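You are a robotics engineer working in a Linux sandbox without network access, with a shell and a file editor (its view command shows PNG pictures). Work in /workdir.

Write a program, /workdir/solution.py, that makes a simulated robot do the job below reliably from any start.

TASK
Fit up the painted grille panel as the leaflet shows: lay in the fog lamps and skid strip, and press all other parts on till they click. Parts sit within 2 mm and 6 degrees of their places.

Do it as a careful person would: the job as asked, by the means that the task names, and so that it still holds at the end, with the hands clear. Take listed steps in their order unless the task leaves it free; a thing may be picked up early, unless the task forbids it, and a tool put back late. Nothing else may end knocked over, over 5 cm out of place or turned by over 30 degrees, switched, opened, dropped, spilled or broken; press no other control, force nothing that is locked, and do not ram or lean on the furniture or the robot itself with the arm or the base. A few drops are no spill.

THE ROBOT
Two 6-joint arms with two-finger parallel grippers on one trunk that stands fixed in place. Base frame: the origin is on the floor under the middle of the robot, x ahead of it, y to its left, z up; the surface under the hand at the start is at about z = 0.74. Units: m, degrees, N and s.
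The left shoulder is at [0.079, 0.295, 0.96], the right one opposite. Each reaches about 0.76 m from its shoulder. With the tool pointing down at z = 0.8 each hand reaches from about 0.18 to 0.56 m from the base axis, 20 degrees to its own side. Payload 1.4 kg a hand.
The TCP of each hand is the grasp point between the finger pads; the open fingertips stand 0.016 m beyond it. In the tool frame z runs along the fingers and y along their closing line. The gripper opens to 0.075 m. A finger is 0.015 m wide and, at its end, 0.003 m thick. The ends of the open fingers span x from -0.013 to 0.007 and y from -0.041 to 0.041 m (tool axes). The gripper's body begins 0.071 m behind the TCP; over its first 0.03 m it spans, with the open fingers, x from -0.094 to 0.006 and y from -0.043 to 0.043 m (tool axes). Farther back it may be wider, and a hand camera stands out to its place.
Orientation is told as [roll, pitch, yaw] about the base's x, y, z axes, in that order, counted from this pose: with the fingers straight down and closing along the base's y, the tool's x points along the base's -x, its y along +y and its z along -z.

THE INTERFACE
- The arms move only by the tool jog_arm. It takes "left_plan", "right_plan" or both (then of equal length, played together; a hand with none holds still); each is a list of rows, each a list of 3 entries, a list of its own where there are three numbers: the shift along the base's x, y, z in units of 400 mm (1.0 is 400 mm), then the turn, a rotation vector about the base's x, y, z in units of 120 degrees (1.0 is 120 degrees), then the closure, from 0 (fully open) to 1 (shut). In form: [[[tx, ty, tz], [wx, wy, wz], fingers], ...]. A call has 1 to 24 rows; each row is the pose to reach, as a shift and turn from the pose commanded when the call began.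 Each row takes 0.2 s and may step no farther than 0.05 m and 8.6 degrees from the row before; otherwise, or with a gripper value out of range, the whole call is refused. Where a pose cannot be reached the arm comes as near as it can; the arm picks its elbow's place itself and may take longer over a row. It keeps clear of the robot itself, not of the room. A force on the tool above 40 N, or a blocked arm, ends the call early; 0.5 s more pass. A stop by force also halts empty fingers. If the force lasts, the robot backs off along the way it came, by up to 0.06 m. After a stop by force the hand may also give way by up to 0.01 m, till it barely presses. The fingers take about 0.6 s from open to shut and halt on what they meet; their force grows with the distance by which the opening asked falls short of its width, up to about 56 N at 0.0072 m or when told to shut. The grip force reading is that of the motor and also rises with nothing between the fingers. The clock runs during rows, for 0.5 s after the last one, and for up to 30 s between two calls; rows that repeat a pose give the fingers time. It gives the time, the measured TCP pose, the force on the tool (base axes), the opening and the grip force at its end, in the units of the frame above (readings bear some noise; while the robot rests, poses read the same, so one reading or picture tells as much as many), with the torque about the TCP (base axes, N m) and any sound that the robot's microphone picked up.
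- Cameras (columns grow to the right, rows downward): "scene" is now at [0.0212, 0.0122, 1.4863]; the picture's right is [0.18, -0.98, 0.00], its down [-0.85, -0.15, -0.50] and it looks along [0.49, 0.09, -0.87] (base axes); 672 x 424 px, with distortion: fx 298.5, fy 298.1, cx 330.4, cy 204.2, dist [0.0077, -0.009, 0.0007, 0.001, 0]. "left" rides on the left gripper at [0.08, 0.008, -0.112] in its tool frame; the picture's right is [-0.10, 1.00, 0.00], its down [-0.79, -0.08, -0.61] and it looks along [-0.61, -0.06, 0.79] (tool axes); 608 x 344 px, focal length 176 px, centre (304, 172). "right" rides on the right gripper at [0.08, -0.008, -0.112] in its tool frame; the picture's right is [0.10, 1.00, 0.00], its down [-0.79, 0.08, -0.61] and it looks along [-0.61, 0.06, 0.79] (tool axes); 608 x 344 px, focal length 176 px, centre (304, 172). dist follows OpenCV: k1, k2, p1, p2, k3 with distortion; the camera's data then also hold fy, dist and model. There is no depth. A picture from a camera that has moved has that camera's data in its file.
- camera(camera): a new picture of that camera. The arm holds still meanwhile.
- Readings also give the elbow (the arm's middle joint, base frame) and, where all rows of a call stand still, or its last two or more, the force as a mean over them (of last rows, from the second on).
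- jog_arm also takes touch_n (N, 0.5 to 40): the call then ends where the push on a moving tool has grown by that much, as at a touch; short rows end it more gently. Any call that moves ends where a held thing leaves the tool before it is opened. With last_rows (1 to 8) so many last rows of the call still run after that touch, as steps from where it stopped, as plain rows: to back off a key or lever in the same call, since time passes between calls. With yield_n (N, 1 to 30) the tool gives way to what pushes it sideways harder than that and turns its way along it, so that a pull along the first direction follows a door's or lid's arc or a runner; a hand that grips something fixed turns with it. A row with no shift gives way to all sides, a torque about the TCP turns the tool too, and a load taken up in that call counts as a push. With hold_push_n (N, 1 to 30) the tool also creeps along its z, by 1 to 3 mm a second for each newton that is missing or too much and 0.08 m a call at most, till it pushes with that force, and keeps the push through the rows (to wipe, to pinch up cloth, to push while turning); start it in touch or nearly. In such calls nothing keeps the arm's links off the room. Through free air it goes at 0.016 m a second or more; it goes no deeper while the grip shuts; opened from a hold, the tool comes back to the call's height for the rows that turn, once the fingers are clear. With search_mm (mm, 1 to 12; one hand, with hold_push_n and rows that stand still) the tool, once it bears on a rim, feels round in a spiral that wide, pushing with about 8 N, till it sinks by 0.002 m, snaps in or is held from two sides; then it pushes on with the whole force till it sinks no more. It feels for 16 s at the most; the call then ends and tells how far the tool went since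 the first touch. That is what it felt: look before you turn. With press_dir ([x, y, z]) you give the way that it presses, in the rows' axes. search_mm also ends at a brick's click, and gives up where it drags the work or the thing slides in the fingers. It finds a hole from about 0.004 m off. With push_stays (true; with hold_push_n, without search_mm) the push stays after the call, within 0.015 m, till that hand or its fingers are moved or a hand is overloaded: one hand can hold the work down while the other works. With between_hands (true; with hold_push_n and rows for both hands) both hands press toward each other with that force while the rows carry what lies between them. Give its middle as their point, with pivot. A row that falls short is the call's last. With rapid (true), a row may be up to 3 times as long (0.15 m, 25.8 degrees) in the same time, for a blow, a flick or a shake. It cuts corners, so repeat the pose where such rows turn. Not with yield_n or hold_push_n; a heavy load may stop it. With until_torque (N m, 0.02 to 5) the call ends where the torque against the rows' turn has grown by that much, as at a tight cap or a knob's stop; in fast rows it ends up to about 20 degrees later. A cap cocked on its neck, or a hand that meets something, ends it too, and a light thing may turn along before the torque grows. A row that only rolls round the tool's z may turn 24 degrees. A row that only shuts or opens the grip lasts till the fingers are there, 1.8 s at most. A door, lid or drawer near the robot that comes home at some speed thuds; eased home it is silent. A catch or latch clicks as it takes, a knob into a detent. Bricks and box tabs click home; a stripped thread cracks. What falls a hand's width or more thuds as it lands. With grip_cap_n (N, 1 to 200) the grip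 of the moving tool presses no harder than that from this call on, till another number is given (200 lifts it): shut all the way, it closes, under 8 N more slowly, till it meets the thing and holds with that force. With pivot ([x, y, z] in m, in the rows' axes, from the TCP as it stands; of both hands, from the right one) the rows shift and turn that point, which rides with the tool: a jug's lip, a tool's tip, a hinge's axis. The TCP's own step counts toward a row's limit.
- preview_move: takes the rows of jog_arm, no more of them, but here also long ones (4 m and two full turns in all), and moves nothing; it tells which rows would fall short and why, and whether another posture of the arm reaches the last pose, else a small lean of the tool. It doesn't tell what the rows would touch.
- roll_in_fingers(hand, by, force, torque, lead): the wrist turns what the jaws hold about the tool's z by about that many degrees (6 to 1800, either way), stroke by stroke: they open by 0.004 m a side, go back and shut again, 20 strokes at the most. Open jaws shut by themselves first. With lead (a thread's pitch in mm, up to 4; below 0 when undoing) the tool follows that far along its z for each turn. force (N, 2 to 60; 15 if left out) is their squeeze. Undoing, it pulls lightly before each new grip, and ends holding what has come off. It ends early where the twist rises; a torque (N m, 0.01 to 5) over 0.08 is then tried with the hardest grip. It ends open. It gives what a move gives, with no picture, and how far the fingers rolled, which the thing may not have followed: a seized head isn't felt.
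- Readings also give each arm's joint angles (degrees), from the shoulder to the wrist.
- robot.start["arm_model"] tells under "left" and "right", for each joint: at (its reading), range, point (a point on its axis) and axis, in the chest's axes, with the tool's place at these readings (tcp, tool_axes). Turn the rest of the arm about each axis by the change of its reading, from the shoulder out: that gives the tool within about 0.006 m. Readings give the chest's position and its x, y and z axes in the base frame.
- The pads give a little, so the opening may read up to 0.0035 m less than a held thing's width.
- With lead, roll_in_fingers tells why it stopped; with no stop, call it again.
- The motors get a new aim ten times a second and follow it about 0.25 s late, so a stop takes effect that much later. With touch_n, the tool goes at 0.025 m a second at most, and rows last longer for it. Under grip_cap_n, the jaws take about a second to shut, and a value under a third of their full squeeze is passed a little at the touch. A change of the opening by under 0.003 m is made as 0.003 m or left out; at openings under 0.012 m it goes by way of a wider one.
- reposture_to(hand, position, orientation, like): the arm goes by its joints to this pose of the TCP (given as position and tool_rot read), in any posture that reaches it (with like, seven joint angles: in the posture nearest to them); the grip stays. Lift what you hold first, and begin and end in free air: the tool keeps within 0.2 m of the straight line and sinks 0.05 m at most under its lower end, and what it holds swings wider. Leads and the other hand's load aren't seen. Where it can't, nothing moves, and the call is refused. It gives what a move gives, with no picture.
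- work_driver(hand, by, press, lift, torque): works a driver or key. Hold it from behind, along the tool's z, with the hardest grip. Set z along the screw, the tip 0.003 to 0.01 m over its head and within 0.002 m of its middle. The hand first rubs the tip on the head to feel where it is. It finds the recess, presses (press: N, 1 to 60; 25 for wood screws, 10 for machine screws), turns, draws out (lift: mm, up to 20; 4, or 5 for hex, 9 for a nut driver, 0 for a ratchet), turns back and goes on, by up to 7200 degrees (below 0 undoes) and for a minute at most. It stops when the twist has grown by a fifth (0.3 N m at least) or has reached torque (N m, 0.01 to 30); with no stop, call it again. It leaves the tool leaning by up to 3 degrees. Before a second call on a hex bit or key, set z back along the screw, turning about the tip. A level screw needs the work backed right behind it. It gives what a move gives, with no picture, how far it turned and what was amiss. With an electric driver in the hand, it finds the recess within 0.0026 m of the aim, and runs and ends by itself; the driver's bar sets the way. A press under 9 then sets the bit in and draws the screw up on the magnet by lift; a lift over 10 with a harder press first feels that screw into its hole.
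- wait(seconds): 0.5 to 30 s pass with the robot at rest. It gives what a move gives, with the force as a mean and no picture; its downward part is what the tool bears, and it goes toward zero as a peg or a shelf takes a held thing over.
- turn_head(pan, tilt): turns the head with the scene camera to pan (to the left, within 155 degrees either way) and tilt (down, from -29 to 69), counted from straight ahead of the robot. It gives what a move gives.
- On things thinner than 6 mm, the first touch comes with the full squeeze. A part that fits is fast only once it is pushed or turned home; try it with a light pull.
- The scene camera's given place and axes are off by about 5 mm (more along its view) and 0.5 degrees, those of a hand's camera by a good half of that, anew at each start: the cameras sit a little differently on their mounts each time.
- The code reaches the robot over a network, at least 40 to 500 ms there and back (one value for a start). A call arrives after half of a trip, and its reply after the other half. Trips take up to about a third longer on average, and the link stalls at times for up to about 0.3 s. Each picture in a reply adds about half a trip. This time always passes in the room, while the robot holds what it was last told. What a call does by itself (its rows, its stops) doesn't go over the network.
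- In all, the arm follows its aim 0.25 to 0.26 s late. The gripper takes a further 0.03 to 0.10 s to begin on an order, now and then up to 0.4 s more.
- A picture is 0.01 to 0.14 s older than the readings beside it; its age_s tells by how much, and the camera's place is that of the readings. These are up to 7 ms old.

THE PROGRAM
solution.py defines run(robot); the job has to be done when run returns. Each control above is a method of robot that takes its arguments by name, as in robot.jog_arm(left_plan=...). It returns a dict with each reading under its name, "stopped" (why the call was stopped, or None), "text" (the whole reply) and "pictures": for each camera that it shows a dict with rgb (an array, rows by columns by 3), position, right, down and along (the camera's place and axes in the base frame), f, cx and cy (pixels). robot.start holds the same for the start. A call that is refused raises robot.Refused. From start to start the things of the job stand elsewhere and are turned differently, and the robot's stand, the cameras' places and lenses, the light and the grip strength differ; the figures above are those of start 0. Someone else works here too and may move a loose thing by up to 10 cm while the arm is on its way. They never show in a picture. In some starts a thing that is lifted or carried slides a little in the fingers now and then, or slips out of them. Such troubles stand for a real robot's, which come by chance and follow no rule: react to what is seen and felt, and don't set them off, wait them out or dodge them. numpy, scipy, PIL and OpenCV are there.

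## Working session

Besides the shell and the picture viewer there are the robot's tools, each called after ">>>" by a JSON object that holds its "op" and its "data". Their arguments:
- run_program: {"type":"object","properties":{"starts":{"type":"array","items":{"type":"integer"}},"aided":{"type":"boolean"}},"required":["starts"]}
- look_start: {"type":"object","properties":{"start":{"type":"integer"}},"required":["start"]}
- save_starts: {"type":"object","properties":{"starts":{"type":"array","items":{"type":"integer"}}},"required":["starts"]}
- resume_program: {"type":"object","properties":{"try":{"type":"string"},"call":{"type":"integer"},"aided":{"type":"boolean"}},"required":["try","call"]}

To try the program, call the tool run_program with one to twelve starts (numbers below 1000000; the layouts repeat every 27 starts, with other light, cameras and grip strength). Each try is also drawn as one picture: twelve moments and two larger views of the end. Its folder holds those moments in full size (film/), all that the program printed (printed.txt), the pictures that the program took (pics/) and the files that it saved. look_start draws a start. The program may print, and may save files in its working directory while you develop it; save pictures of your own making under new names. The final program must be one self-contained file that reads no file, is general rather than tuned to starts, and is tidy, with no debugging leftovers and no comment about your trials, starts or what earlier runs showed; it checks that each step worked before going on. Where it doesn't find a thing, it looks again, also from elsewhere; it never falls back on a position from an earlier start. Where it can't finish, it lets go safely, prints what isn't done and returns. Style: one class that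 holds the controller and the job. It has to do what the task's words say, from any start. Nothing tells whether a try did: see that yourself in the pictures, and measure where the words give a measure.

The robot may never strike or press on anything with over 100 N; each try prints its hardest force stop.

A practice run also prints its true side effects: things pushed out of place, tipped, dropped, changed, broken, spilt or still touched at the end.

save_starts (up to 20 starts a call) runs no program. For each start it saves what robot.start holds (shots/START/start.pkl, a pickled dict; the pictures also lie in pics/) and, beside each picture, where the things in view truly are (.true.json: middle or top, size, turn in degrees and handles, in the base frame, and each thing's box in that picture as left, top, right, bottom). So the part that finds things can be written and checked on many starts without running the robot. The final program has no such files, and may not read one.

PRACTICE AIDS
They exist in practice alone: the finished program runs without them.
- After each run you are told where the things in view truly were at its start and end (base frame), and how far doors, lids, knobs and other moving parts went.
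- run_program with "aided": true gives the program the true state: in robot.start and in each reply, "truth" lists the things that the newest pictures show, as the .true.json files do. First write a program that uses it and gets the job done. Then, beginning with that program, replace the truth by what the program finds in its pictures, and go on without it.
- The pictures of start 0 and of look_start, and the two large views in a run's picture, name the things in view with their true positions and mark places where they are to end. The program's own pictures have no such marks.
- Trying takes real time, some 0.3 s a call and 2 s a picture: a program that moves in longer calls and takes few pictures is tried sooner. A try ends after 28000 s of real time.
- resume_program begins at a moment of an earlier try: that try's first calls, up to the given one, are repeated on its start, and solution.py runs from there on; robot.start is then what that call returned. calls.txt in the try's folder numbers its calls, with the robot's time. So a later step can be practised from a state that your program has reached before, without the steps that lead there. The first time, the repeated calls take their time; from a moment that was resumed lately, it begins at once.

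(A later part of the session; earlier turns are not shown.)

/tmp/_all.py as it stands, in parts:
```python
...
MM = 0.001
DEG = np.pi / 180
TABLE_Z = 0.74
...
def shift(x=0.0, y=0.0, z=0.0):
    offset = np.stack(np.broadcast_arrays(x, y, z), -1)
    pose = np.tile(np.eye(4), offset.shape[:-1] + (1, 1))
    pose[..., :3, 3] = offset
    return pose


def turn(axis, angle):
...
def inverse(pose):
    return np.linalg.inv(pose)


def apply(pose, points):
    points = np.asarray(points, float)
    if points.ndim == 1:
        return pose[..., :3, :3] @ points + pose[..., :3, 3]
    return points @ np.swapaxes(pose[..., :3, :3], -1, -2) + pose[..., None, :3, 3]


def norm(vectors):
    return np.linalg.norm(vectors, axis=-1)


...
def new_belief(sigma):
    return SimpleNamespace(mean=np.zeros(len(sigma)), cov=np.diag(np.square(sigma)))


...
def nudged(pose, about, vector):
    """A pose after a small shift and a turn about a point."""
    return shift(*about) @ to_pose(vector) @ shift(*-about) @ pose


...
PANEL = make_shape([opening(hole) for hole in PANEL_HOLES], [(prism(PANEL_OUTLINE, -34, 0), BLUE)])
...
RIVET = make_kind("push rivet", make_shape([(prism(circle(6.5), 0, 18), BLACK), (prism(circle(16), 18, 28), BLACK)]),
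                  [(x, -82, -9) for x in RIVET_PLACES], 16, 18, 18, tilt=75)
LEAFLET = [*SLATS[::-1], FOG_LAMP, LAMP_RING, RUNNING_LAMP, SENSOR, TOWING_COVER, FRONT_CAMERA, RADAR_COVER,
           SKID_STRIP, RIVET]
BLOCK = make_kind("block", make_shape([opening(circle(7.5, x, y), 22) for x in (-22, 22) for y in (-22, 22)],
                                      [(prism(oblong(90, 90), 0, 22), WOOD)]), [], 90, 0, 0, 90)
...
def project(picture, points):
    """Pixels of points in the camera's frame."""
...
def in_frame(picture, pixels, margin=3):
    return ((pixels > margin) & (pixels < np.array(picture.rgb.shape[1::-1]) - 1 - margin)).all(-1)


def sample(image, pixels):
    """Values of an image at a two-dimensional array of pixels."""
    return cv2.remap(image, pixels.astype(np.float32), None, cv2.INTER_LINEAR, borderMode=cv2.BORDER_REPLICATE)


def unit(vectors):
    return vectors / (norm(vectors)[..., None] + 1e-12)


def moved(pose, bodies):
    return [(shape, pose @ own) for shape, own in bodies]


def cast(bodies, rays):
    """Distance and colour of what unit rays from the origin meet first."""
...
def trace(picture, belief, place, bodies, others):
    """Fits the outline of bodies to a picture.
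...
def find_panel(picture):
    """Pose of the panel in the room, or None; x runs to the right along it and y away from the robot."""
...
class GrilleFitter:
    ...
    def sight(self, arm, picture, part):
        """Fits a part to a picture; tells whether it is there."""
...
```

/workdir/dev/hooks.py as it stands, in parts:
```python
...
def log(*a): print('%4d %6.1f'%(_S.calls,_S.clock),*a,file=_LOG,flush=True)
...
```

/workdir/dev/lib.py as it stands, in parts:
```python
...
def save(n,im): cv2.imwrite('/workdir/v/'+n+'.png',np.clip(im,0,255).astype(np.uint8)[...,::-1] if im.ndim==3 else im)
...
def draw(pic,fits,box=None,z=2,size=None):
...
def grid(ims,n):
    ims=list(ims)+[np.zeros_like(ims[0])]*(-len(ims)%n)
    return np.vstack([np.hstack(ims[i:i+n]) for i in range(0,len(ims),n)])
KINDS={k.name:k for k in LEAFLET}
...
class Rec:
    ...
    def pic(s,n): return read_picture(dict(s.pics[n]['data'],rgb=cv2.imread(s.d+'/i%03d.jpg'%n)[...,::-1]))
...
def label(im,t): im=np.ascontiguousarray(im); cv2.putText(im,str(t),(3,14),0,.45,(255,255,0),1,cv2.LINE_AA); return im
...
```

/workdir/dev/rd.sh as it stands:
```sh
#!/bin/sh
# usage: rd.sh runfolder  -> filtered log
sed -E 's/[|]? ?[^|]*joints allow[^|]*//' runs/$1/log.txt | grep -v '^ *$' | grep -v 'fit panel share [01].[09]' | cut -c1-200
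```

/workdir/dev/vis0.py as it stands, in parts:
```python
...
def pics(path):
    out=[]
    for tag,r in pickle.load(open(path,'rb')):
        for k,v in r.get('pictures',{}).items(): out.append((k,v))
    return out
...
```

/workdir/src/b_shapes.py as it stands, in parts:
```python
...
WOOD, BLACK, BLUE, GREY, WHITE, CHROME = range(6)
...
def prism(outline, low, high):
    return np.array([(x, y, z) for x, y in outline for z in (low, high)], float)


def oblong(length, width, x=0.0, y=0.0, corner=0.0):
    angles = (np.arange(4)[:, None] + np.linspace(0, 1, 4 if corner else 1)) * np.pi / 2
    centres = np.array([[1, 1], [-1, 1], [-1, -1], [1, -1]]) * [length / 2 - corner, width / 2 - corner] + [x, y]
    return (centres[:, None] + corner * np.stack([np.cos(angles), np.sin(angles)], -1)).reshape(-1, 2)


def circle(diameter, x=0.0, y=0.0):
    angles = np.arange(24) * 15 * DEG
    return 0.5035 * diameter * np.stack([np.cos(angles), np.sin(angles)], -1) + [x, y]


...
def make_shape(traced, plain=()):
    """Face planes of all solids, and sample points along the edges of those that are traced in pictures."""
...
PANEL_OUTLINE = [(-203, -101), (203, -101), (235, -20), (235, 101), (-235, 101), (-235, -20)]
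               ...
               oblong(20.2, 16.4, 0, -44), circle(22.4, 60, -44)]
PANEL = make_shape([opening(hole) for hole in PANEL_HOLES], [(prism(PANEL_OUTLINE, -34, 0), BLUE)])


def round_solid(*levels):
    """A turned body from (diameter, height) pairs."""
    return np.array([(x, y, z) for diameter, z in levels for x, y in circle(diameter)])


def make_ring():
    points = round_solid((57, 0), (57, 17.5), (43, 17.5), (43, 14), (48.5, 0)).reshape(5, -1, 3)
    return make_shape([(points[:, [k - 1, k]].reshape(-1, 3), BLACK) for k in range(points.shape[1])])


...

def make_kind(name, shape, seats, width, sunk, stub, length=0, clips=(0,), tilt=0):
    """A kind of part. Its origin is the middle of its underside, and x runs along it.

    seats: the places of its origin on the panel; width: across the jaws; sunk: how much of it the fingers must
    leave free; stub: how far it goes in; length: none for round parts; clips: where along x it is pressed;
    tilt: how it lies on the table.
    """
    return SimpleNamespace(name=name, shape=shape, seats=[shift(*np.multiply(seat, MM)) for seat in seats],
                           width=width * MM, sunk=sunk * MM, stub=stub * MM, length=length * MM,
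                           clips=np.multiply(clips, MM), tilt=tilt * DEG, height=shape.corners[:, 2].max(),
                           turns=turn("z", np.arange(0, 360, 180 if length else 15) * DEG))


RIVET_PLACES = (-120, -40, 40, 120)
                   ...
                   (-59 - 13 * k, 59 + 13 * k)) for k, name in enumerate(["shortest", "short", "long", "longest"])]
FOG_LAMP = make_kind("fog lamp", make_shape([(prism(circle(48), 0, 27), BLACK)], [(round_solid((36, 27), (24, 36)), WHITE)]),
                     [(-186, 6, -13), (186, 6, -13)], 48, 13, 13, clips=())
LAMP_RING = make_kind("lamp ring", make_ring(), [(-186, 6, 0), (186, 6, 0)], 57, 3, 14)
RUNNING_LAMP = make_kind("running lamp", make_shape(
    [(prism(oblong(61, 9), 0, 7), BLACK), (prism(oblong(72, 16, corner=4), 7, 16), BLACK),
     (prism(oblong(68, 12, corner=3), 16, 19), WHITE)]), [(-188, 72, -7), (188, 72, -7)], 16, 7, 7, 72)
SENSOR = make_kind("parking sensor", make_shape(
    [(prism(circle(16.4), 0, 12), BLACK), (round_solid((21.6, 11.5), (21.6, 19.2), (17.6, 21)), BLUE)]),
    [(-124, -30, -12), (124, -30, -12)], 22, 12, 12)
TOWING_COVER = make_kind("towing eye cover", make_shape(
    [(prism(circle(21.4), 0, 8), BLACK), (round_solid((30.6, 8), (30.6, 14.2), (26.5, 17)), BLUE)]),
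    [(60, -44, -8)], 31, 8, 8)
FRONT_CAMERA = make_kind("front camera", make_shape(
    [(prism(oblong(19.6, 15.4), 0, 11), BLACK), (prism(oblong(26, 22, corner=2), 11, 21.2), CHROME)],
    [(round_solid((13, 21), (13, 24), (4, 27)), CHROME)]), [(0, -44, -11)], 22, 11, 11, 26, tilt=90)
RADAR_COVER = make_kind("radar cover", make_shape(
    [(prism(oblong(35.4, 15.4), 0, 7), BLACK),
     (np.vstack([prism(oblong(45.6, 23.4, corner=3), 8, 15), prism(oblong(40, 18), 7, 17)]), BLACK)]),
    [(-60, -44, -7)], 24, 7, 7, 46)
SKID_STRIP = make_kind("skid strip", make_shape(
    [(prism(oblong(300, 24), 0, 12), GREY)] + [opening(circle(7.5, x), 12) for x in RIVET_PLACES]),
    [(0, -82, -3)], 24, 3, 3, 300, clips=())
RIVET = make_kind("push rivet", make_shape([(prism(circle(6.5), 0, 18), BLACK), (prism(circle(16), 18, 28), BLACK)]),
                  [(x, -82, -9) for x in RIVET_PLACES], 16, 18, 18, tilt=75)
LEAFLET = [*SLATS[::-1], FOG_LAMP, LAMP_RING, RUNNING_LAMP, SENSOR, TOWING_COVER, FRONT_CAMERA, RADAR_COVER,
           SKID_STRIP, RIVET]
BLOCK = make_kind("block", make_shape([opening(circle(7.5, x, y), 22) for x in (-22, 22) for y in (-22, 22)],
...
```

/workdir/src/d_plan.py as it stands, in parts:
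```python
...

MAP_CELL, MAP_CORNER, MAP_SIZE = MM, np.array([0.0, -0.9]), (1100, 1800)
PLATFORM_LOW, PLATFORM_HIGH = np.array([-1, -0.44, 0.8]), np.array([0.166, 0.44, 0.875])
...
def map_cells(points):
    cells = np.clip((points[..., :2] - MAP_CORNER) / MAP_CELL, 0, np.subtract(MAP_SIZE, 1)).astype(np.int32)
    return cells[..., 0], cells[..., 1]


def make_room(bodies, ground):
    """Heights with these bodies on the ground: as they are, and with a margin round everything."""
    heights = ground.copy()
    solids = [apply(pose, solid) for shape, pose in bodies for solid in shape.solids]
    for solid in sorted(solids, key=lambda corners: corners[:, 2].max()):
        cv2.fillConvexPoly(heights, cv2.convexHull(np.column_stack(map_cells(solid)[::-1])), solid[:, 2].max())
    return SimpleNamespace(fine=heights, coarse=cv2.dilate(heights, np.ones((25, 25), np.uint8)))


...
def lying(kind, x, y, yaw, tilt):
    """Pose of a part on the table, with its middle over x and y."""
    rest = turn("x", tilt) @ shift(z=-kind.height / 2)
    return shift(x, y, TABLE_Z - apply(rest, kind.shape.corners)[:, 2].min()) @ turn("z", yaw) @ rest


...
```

View /workdir/v/a.png

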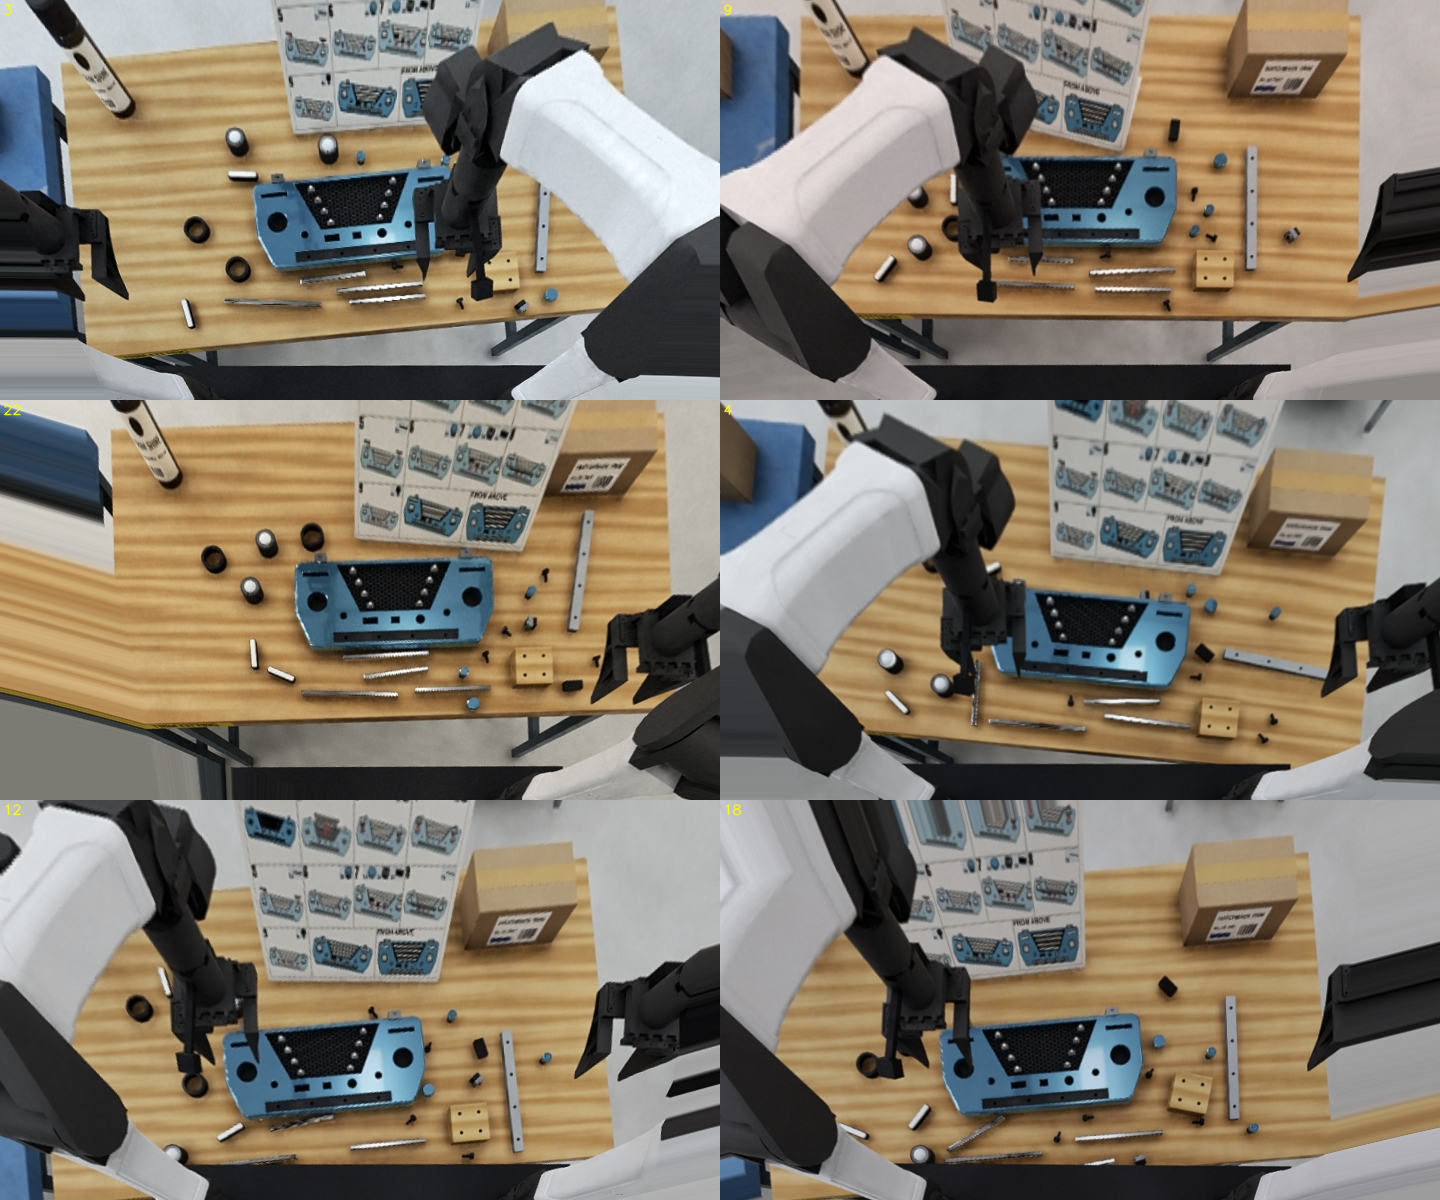

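```bash
cd /workdir && dev/rd.sh 012_start13 | grep -B6 -A3 'left the tool' | cut -c1-220; python3 - <<'E'
import re
s=open('src/b_shapes.py').read()
a=s.index('FOG_LAMP = '); b=s.index('SKID_STRIP = ')
s=s[:a]+'''FOG_LAMP = make_kind("fog lamp", make_shape(
    [(prism(circle(48), 0, 27), BLACK)], [(prism(circle(42), 27, 27.5), CHROME), (round_solid((31, 28), (24, 36)), WHITE)]),
    [(-186, 6, -16), (186, 6, -16)], 48, 16, 16, clips=())
LAMP_RING = make_kind("lamp ring", make_ring(), [(-186, 6, 0), (186, 6, 0)], 57, 3, 12)
RUNNING_LAMP = make_kind("running lamp", make_shape(
    [(prism(oblong(61, 9), 0, 8), BLACK), (prism(oblong(72, 16, corner=4), 7.5, 16), BLACK),
     (prism(oblong(68, 12, corner=3), 16, 19), WHITE)]), [(-188, 72, -8), (188, 72, -8)], 16, 8, 8, 72)
SENSOR = make_kind("parking sensor", make_plug(16.4, 12, 21.6, 21), [(-124, -30, -12), (124, -30, -12)], 22, 12, 12)
TOWING_COVER = make_kind("towing eye cover", make_plug(21.4, 8, 30.6, 17), [(60, -44, -8)], 31, 8, 8)
FRONT_CAMERA = make_kind("front camera", make_shape(
    [(prism(oblong(19.6, 15.4), 0, 11), BLACK), (prism(oblong(26, 22, corner=2), 11, 21.2), GREY)],
    [(round_solid((13, 21), (13, 24), (4, 27)), CHROME)]), [(0, -44, -11)], 22, 11, 11, 26, tilt=90)
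RADAR_COVER = make_kind("radar cover", make_shape(
    [(prism(oblong(35.4, 15.4), 0, 8), BLACK),
     (np.vstack([prism(oblong(45.6, 23.4, corner=3), 8.5, 15), prism(oblong(40, 18), 8, 17)]), BLACK)]),
    [(-60, -44, -8)], 24, 8, 8, 46)
'''+s[b:]
s=s.replace('''def make_kind(''','''def make_plug(stub, sunk, head, height):
    """A painted cap on a stub. Its wall mirrors what is round it."""
    return make_shape([(prism(circle(stub), 0, sunk), BLACK), (round_solid((head - 1, height - 1.8), (head - 4, height)), BLUE)],
                      [(prism(circle(head - 1.1), sunk, height - 1.8), WOOD)])


def make_kind(''')
s=s.replace('''[(prism(PANEL_OUTLINE, -34, 0), BLUE)])''','''
                   [(prism(PANEL_OUTLINE, -34, 0), BLUE)] + [(prism(oblong(34, 30, x, 112), -30, -8), GREY) for x in (-180, 180)])''').replace('PANEL_HOLES], \n','PANEL_HOLES],\n')
s+='''CARTON = make_kind("carton", make_shape([(prism(oblong(115, 50), 0, 1), CHROME)], [(prism(oblong(230, 130), 0, 110), WOOD)]),
                   [], 130, 0, 0, 230)
'''
open('src/b_shapes.py','w').write(s)
E
rm -f dev/PV?.pkl dev/V.pkl v/*.png; cat > /tmp/a.py <<'E'
exec(open('/workdir/dev/lib.py').read())
R=Rec('012_start8'); R2=Rec('012_start13')
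ims=[label(r.pic(n).rgb.astype(np.uint8),n) for r,n in [(R,4),(R,12),(R,14),(R,38),(R,62),(R,68),(R2,11),(R2,14)]]
save('a',grid(ims,2))
E
python3 /tmp/a.py
```

```text
(no output)
```

View /workdir/v/a.png

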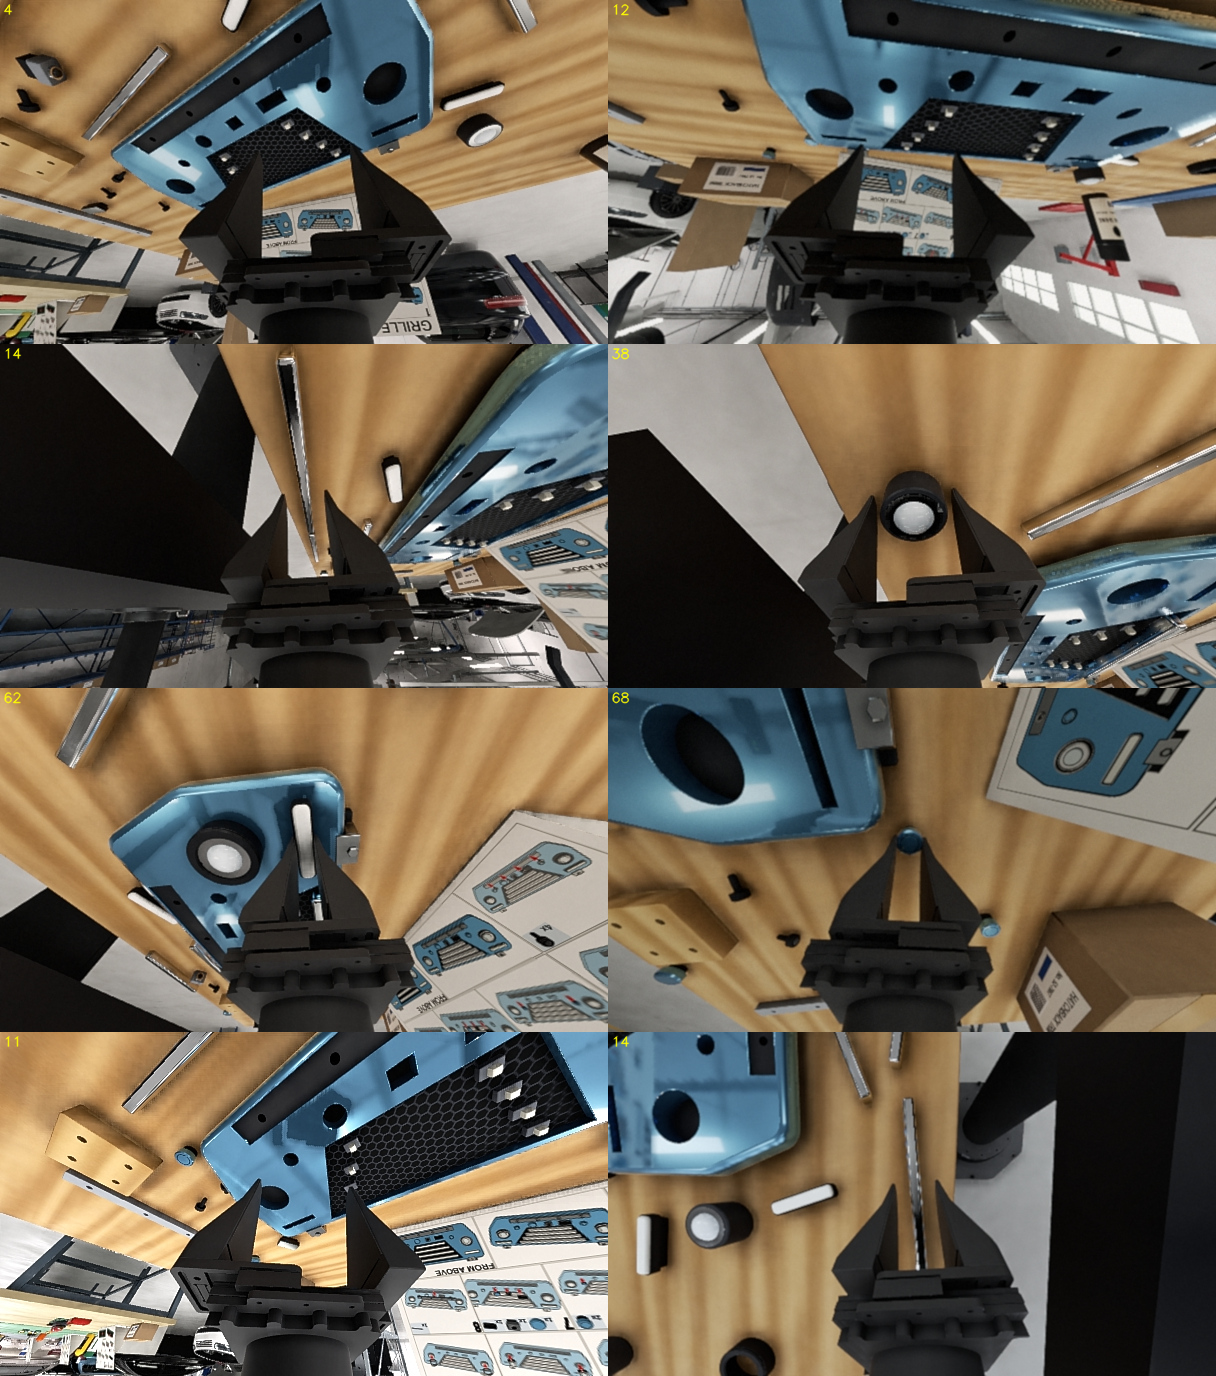

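```bash
cd /workdir && python3 - <<'E'
s=open('src/d_plan.py').read()
s=s.replace("MAP_CELL, MAP_CORNER, MAP_SIZE = MM, np.array([0.0, -0.9]), (1100, 1800)","MAP_CELL, MAP_CORNER, MAP_SIZE = 1.5 * MM, np.array([0.0, -0.9]), (700, 1200)")
s=s.replace("np.ones((25, 25), np.uint8)","np.ones((17, 17), np.uint8)")
s=s.replace("np.clip((points[..., :2] - MAP_CORNER) / MAP_CELL, 0,","np.clip((points[..., :2] - MAP_CORNER) / MAP_CELL + 0.5, 0,")
open('src/d_plan.py','w').write(s)
E
cat > src/e_finding.py <<'E'


# Finding things. A picture is laid out on the map, and shapes are matched against what differs from the table.

MAP_POINTS = np.dstack([*(np.indices(MAP_SIZE).T * MAP_CELL + MAP_CORNER).T, np.full(MAP_SIZE, TABLE_Z)])
SMALLEST_PART, LARGEST_PART = 90 * MM**2, 0.016


def grown(mask, radius):
    return cv2.distanceTransform(np.uint8(~mask), cv2.DIST_L2, 3) * MAP_CELL <= radius


def hull_of(mask):
    hull = np.zeros(mask.shape, np.uint8)
    if mask.any():
        cv2.fillConvexPoly(hull, cv2.convexHull(cv2.findNonZero(np.uint8(mask))), 1)
    return hull > 0


def lay_out(picture, bodies, reach):
    """How much each cell of the map speaks for each colour (1) or for bare table (-1), where the table is in sight."""
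    points = apply(inverse(picture.pose), MAP_POINTS)
    pixels = project(picture, points)
    flat = (np.indices(picture.rgb.shape[1::-1]).T[::2, ::2] - picture.middle) / picture.focal
    rays = unit(np.dstack([flat, np.ones(flat.shape[:2])]))
    hidden = np.isfinite(cast(moved(inverse(picture.pose), bodies), rays.reshape(-1, 3))[0]).reshape(rays.shape[:2])
    seen = in_frame(picture, pixels) & (norm(points) < reach) & ~grown(sample(np.float32(hidden), pixels / 2) > 0.3, 3 * MM)
    view = sample(picture.rgb, pixels)
    light = view.mean(-1)
    warmth = (view[..., 0] - view[..., 2]) / (view[..., 0] + view[..., 2] + 20)
    wood = ~grown(~seen | (warmth < 0.2) | (light < 60), 5 * MM)
    seen &= hull_of(wood)
    if wood.any():
        light, warmth = light / np.median(light[wood]), warmth / np.median(warmth[wood])
    present = np.clip(np.maximum((0.55 - warmth) / 0.2, (0.42 - light) / 0.12), -1, 1)
    blue, dark, pale = np.clip([-4 * warmth - 0.4, (0.65 - light) / 0.3, (light - 0.85) / 0.3], 0, 1)
    matches = [0 * dark, dark, blue, (1 - dark) * (1 - blue), pale * (1 - blue), 0.9 * (1 - blue)]
    evidence = np.float32([np.minimum(present, present * (0.3 + 0.7 * match)) for match in matches])
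    evidence[WOOD] = np.maximum(evidence[WOOD], 0)
    return SimpleNamespace(evidence=np.where(seen, evidence, np.float32(-0.05)), seen=seen, light=light, eye=picture.pose[:3, 3])


def match_shape(view, kind, tilt, yaw, cells):
    """The best place among some cells for a part that lies in this way, with how well it explains them."""
    middle = (cells.min(0) + cells.max(0)) // 2
    pose = lying(kind, *MAP_POINTS[tuple(middle)][:2], yaw, tilt)
    solids = [apply(pose, solid) - view.eye for solid in kind.shape.solids]
    shadows = [(view.eye[:2] + s[:, :2] * (TABLE_Z - view.eye[2]) / s[:, 2:] - MAP_CORNER) / MAP_CELL for s in solids]
    corner = np.floor(np.vstack(shadows).min(0)).astype(int)
    template = np.full(np.int32(np.vstack(shadows).max(0) - corner + 2), 255, np.uint8)
    for index in np.argsort([-norm(solid.mean(0)) for solid in solids]):
        outline_cells = shadows[index] - corner - 0.4 * unit(shadows[index] - shadows[index].mean(0))
        cv2.fillConvexPoly(template, cv2.convexHull(np.int32(16 * outline_cells[:, ::-1])), int(kind.shape.colours[index]), shift=4)
    play = np.minimum(np.ptp(cells, axis=0) // 2, 60) + 12
    rows, columns = (np.arange(corner[k] - play[k], corner[k] + play[k] + template.shape[k]) % MAP_SIZE[k] for k in (0, 1))
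    scores = sum(cv2.matchTemplate(view.evidence[colour][np.ix_(rows, columns)], np.float32(template == colour), cv2.TM_CCORR)
                 for colour in set(kind.shape.colours))
    offset = np.unravel_index(scores.argmax(), scores.shape) - play
    covered = tuple(((np.argwhere(template < 255) + corner + offset) % MAP_SIZE).T)
    painted = (view.seen[covered] & (template[template < 255] != WOOD)).sum()
    return SimpleNamespace(kind=kind, tilt=tilt, yaw=yaw, pose=shift(*offset * MAP_CELL) @ pose, fitted=False, covered=covered,
                           score=scores.max(), quality=scores.max() / (painted + 10), whole=view.seen[covered].mean())


def match_patch(view, cells):
    """The part that best explains a patch of cells, or some of it."""
    angles = np.arange(0, 180, 0.5) * DEG
    across = np.column_stack([-np.sin(angles), np.cos(angles)]) @ cells.T
    direction = angles[np.argmax([np.square(np.convolve(np.bincount(np.int32(4 * (row - row.min()))), np.ones(12))).sum()
                                  for row in across])]
    matches = []
    for kind in [*LEAFLET, CARTON]:
        if kind.width * max(kind.width, kind.length) < 4 * len(cells) * MAP_CELL**2:
            yaws = np.arange(0, 360, 20) if kind.tilt else np.arange(0, 180, 15) if 0 < kind.length < 0.1 else [0]
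            matches += [match_shape(view, kind, kind.tilt, direction + yaw * DEG, cells) for yaw in yaws]
    best = max(matches, key=lambda match: match.score)
    return max((match_shape(view, best.kind, best.tilt, best.yaw + step * 0.8 * MM / best.kind.shape.radius, cells)
                for step in range(-4, 5)), key=lambda match: match.score)


def find_things(view):
    """The parts on the table, and the cells that taller things take up."""
    patches = ~grown(~grown(view.evidence[CHROME] > 0, 2 * MM), 2 * MM)
    _, labels, sizes, _ = cv2.connectedComponentsWithStats(np.uint8(patches))
    areas = sizes[:, 4] * MAP_CELL**2
    parts, tall = [], patches & (areas[labels] > LARGEST_PART)
    for label in np.flatnonzero((areas > SMALLEST_PART) & (areas <= LARGEST_PART)):
        patch = labels == label
        while patch.sum() * MAP_CELL**2 > SMALLEST_PART:
            best = match_patch(view, np.argwhere(patch))
            covered = np.zeros(MAP_SIZE, bool)
            covered[best.covered] = True
            if best.quality < 0.3 or not (patch & covered).any():
                break
            patch &= ~grown(covered, 4 * MM)
            view.evidence[:, grown(covered, 4 * MM)] = -0.5
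            if best.kind is CARTON:
                tall |= grown(covered, 0.05)
            else:
                parts.append(best)
    return parts, tall


def find_block(view):
    """The wooden block, which shows only by its four holes."""
    spots = cv2.morphologyEx(view.light, cv2.MORPH_BLACKHAT, np.ones((9, 9)))
    spots = cv2.dilate((spots - 4 * cv2.blur(np.abs(view.light - cv2.blur(view.light, (21, 21))), (21, 21))) * view.seen, np.ones((3, 3)))
    matches = []
    for yaw in np.arange(0, 90, 3) * DEG:
        holes = np.zeros((49, 49), np.uint8)
        holes[tuple(np.int32(24.5 + 32 * MM / MAP_CELL * turn("z", yaw + np.arange(45, 360, 90) * DEG)[:, :2, 0].T))] = 1
        _, score, _, (column, row) = cv2.minMaxLoc(cv2.erode(spots, holes))
        matches.append((score, yaw, row, column))
    score, yaw, row, column = max(matches)
    top = MAP_POINTS[row, column] + (view.eye - MAP_POINTS[row, column]) * BLOCK.height / (view.eye[2] - TABLE_Z)
    return [(BLOCK.shape, lying(BLOCK, *top[:2], yaw, 0.0))] if score > 0.02 else []
E
cat > dev/dettest.py <<'E'
exec(open('/workdir/dev/lib.py').read())
SHORT={k.name:n for k,n in zip(LEAFLET,['s4','s3','s2','s1','fog','ring','run','sens','tow','cam','radar','strip','rivet'])}
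def show(p,parts,bodies=(),z=2,tall=None):
    im=cv2.resize(p.rgb,None,fx=z,fy=z,interpolation=cv2.INTER_CUBIC).clip(0,255).astype(np.uint8); Ti=inverse(p.pose)
    px=lambda P:(project(p,apply(Ti,P))+.5)*z-.5
    if tall is not None:
        for c in cv2.findContours(np.uint8(tall),cv2.RETR_EXTERNAL,cv2.CHAIN_APPROX_SIMPLE)[0]: cv2.polylines(im,[np.int32(px(MAP_POINTS[c[:,0,1],c[:,0,0]]))],True,(255,0,0),1)
    for s,T in bodies: cv2.polylines(im,[cv2.convexHull(np.int32(px(apply(T,s.corners))))],True,(0,0,255),1)
    for q in parts:
        for s in q.kind.shape.solids[:3]: cv2.polylines(im,[cv2.convexHull(np.int32(px(apply(q.pose,s))*16))],True,(0,255,0),1,cv2.LINE_AA,4)
        c=px(apply(q.pose,q.kind.shape.centre)); cv2.putText(im,'%s %.2f'%(SHORT[q.kind.name],q.quality),(int(c[0])+8,int(c[1])-12),0,.42,(160,0,160),1,cv2.LINE_AA)
    return im
def compare(parts,T):
    out=[]; used=set()
    for t in T:
        k=KINDS.get(t['name'])
        if not k: continue
        d=[norm(apply(q.pose,q.kind.shape.centre)[:2]-t['centre'][:2]) for q in parts]+[9]
        i=int(np.argmin(d))
        if d[i]>.03: out.append('miss '+SHORT[k.name]+('' if 'box' in t else '*')); continue
        q=parts[i]; used.add(i); dy=(q.yaw/DEG-t['yaw']+(180 if k.tilt else 90))%(360 if k.tilt else 180)-(180 if k.tilt else 90)
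        if q.kind is not k: out.append('WRONG %s as %s q%.2f w%.2f'%(SHORT[k.name],SHORT[q.kind.name],q.quality,q.whole))
        elif k.length and abs(dy)>(12 if k.length<.1 else 2): out.append('yaw %s %d'%(SHORT[k.name],dy))
        elif q.quality<.5: out.append('low %s %.2f'%(SHORT[k.name],q.quality))
    return out+['extra %s %.2f'%(SHORT[q.kind.name],q.quality) for i,q in enumerate(parts) if i not in used]
E
cat > /tmp/a.py <<'E'
exec(open('/workdir/dev/dettest.py').read())
ims=[]
for r in ('012_start8','012_start13'):
    R=Rec(r); p=R.pic(1); t=time.time(); P=find_panel(p); v=lay_out(p,[(PANEL,P)],1.4); t1=time.time(); b=find_block(v); parts,tall=find_things(v); print(t1-t,time.time()-t1,compare(parts,R.pics[1]['truth']))
    ims.append(show(p,parts,b,2.2,tall)[130:700])
save('a',np.vstack(ims))
E
rm -f v/*.png; python3 /tmp/a.py
```

```text
0.4156816005706787 2.0753893852233887 ['WRONG s4 as s1 q0.48 w1.00', 'miss s2*', 'WRONG ring as fog q0.60 w1.00', 'WRONG ring as fog q0.59 w1.00', 'extra s3 0.67', 'extra s2 0.48', 'extra s4 0.65', 'extra rivet 0.35', 'extra radar 0.32', 'extra rivet 0.32', 'extra rivet 0.35', 'extra rivet 0.51', 'extra strip 0.76', 'extra s1 0.87']
0.3660738468170166 1.9871816635131836 ['WRONG fog as cam q0.45 w1.00', 'WRONG ring as fog q0.66 w0.80', 'WRONG ring as fog q0.61 w1.00', 'miss run*', 'extra rivet 0.55', 'extra s1 0.59', 'extra rivet 0.88', 'extra rivet 0.35', 'extra rivet 0.33', 'extra radar 0.31', 'extra strip 0.69', 'extra s1 0.81', 'extra s1 0.34']
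```

View /workdir/v/a.png

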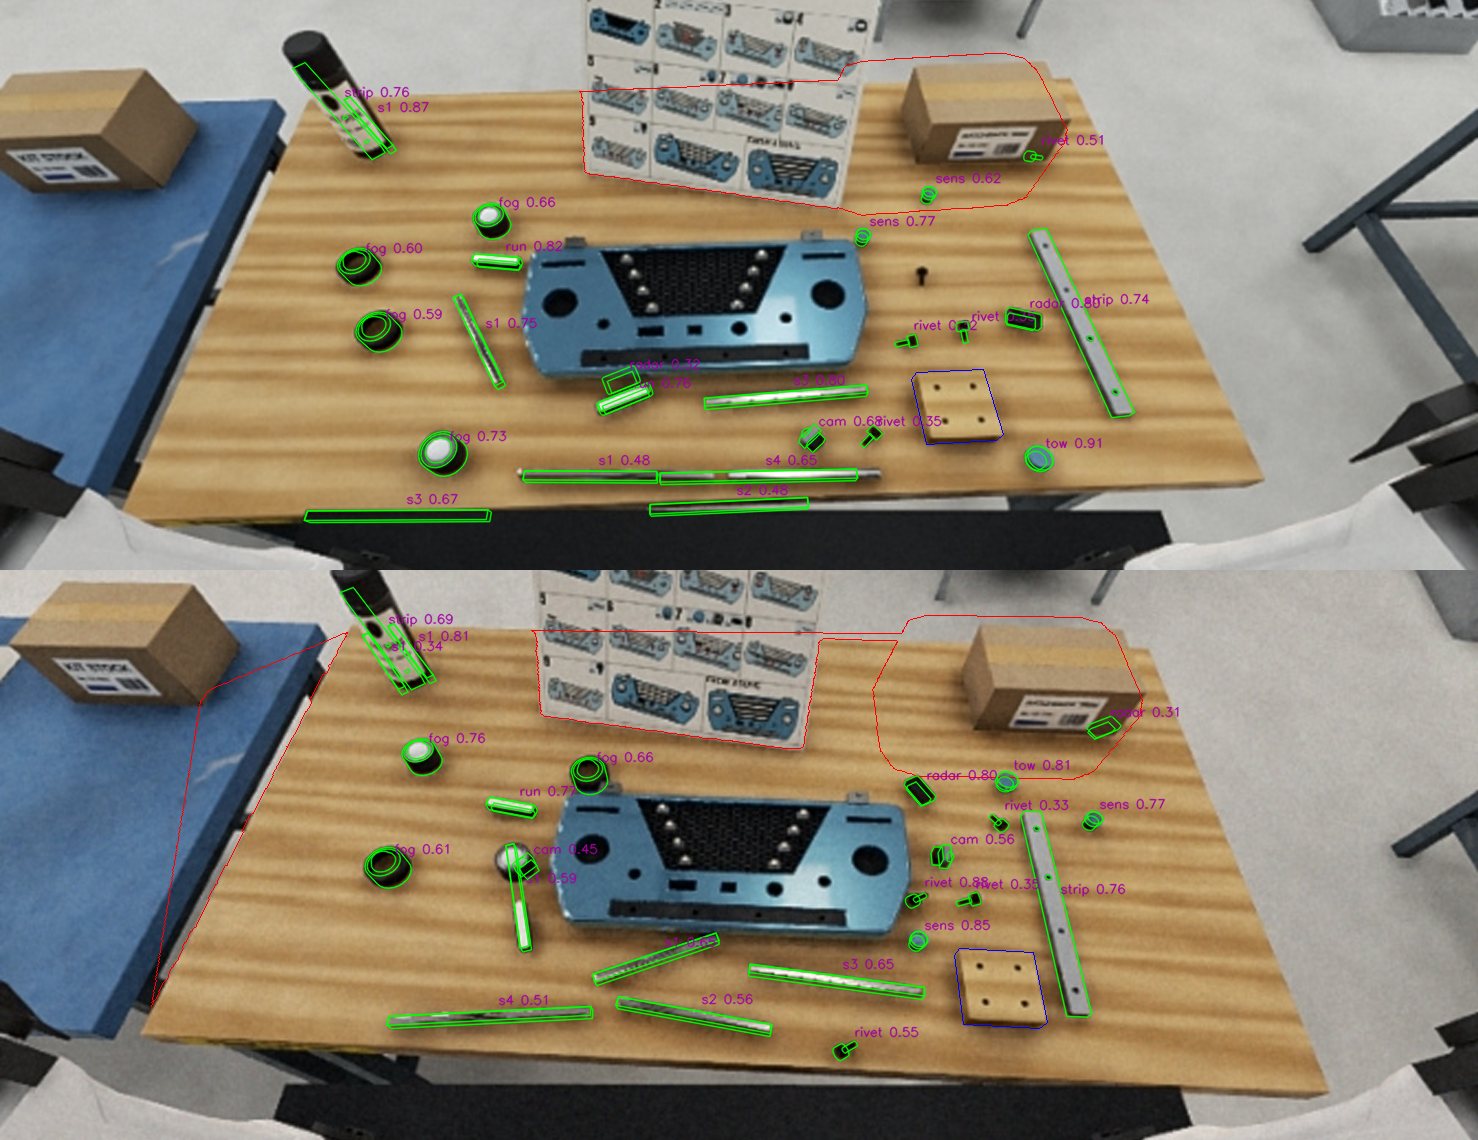

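```bash
cd /workdir && cat > /tmp/a.py <<'E'
exec(open('/workdir/dev/dettest.py').read())
ims=[]
for r in ('012_start8','012_start13'):
    R=Rec(r); p=R.pic(1); P=find_panel(p); v=lay_out(p,[(PANEL,P)],1.4)
    sl=(slice(440,110,-1),slice(980,240,-1))
    rgb=sample(p.rgb,project(p,apply(inverse(p.pose),MAP_POINTS)))[sl]
    e=v.evidence[CHROME][sl]
    ims+= [rgb,np.dstack([128+127*e]*3)]
    # luma-only
    l=v.light; bg=cv2.medianBlur(np.uint8(np.clip(l*128,0,255)),41)/128
    ims+= [np.dstack([128+200*np.log((l+.05)/(bg+.05))[sl]]*3), 128+127*np.dstack([v.evidence[k][sl] for k in (WHITE,BLACK,BLUE)])]
save('a',grid(ims,2))
E
rm -f v/*.png; python3 /tmp/a.py
```

```text
(no output)
```

View /workdir/v/a.png

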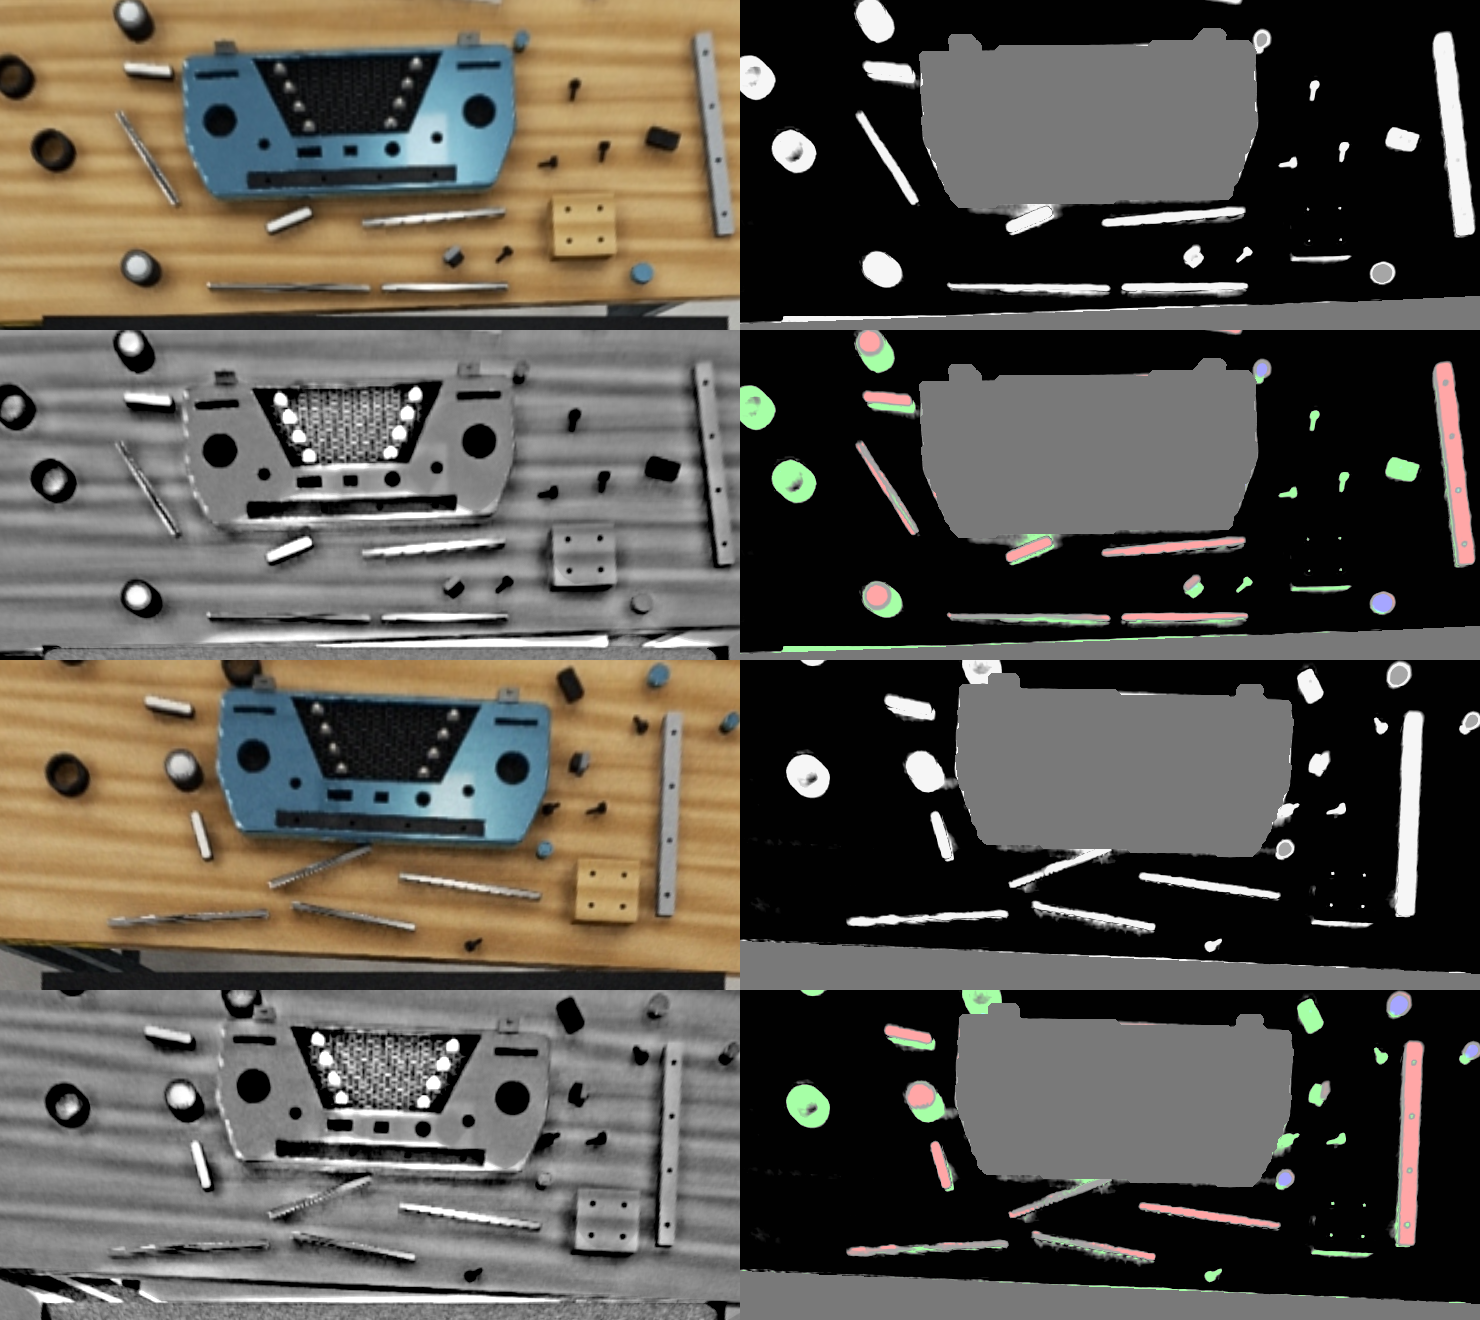

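```bash
cd /workdir && cat > /tmp/a.py <<'E'
exec(open('/workdir/dev/lib.py').read())
import collections
D=collections.defaultdict(dict)
for f in glob.glob('shots/*/pics/*.true.json'):
    for t in json.load(open(f))['things']:
        if t['name'] not in KINDS or 'rivet' in t['name']: D[t['name']][f.split('/')[1]]=t
C=[]
for r in ['012_start8','012_start13','011_start8','011_start13','009_start8','009_start13']:
    R=Rec(r)
    for p in R.pics.values():
        for t in p['truth']:
            if t['name'] not in KINDS or 'rivet' in t['name']: D[t['name']][r]=t
            if 'rivet' in t['name'] and 'box' in t: b=t['box']; C.append(((b[2]-b[0])*(b[3]-b[1]),r,p['n'],b))
for n,v in D.items():
    print(n,len(v))
    for s,t in list(v.items())[:2]: print('  ',s,{k:x for k,x in t.items() if k not in('name','box')})
C.sort(reverse=True); ims=[]
for a,r,n,b in C[:60:3]:
    c=((b[0]+b[2])//2,(b[1]+b[3])//2); ims.append(label(draw(Rec(r).pic(n),[],(c[0]-25,c[1]-25,c[0]+25,c[1]+25),size=200),n))
if ims: save('a',grid(ims,7))
E
rm -f v/*.png; python3 /tmp/a.py | cut -c1-200
```

```text
push rivet 4
   26 {'centre': [0.475, -0.352, 0.746], 'size': [0.016, 0.016, 0.028], 'yaw': -55.0, 'tilt': 75, 'foot_top_z': [0.735, 0.758]}
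   6 {'centre': [0.348, -0.572, 0.746], 'size': [0.016, 0.016, 0.028], 'yaw': 34.0, 'tilt': 75, 'foot_top_z': [0.735, 0.758]}
```

```bash
cd /workdir && cat > /tmp/a.py <<'E'
exec(open('/workdir/dev/dettest.py').read())
C=[]
for r in ['012_start8','012_start13']:
    R=Rec(r); p=R.pic(1); P=[f for f in R.fits if f['name']=='panel' and f['n']>1][0]['bodies'][0][1]; P1=find_panel(p)
    p.pose=P@inverse(P1)@p.pose
    parts=[q for q in find_things(lay_out(p,[(PANEL,P)],1.4))[0] if q.kind is RIVET]
    for f in R.fits:
        if f['name']=='panel' and f['n']>1:
            for k,q in enumerate(parts):
                c=apply(f['T'],apply(q.pose,q.kind.shape.centre))
                if c[2]>.03 and abs(c[0]/c[2])<1.5 and -.9<c[1]/c[2]<.1: C.append((c[2],r,f['n'],c[:2]/c[2]*176+[304,172],k))
C.sort(key=lambda c:c[0]); ims=[]; last=[]
for a,r,n,c,k in C:
    if any(r==r2 and k==k2 and abs(n-n2)<5 for r2,k2,n2 in last): continue
    last.append((r,k,n)); c=c.astype(int); im=draw(Rec(r).pic(n),[],(c[0]-25,c[1]-25,c[0]+25,c[1]+25),size=200); ims.append(label((255*(im/255)**.6).astype(np.uint8),'%d %d'%(n,a*1000)))
    if len(ims)==14: break
save('a',grid(ims,7))
E
rm -f v/*.png; python3 /tmp/a.py | cut -c1-200
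```

```text
(no output)
```

View /workdir/v/a.png

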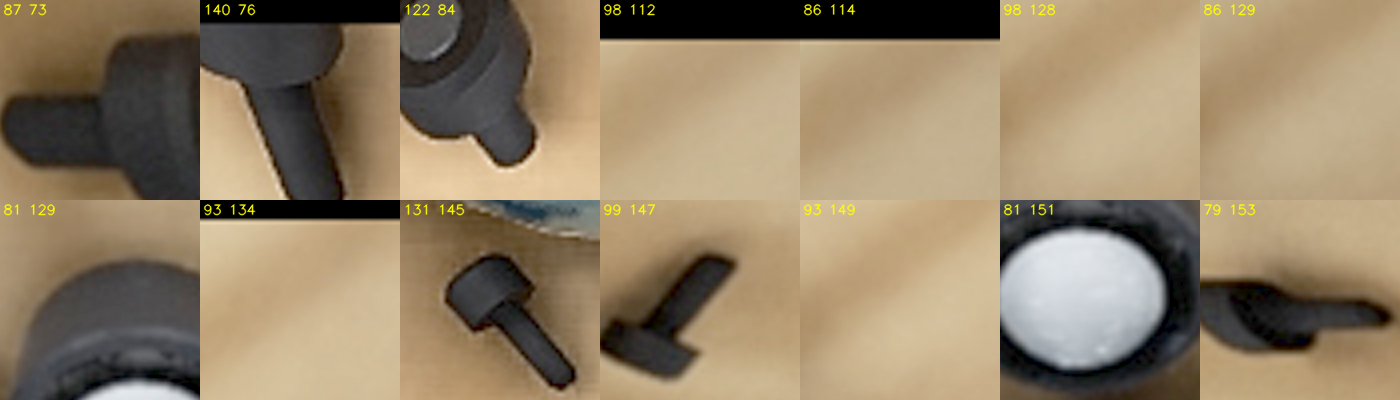

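```bash
cd /workdir && python3 - <<'E'
s=open('src/b_shapes.py').read()
a=s.index('RIVET = '); b=s.index('LEAFLET = ')
s=s[:a]+'''RIVET = make_kind("push rivet", make_shape(
    [(prism(circle(5.8), 0, 19), BLACK), (round_solid((16, 19), (16, 25), (13, 27), (7, 28)), BLACK)]),
    [(x, -82, -10) for x in RIVET_PLACES], 16, 19, 19, tilt=75)
'''+s[b:]
open('src/b_shapes.py','w').write(s)
s=open('/tmp/a.py').read()
s=s.replace("c[:2]/c[2]*176+[304,172],k))","c[:2]/c[2]*176+[304,172],k,f['T'],q))").replace("for a,r,n,c,k in C","for a,r,n,c,k,T,q in C")
s=s.replace("im=draw(Rec(r).pic(n),[],(c[0]-25,c[1]-25,c[0]+25,c[1]+25),size=200); ims.append(label((255*(im/255)**.6).astype(np.uint8),'%d %d'%(n,a*1000)))","""pic=Rec(r).pic(n)
    ctr=apply(q.pose,RIVET.shape.centre); f=trace(pic,new_belief([.006,.006,.002,0,0,.25]),lambda s:T@nudged(q.pose,ctr,s),[(RIVET.shape,shift())],[])
    if f.share<.4: continue
    c=project(pic,apply(T@nudged(q.pose,ctr,f.mean),RIVET.shape.centre)).astype(int); h=int(3.6/a); pic.rgb=255*(pic.rgb/255)**.6
    ims.append(label(draw(pic,[f],(c[0]-h,c[1]-h,c[0]+h,c[1]+h),size=280),'%d %.2f z%.1f'%(n,f.share,f.mean[2]*1e3)))""").replace("==14","==10").replace("ims,7","ims,5")
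open('/tmp/a.py','w').write(s)
E
rm -f v/*.png; python3 /tmp/a.py
```

```text
(no output)
```

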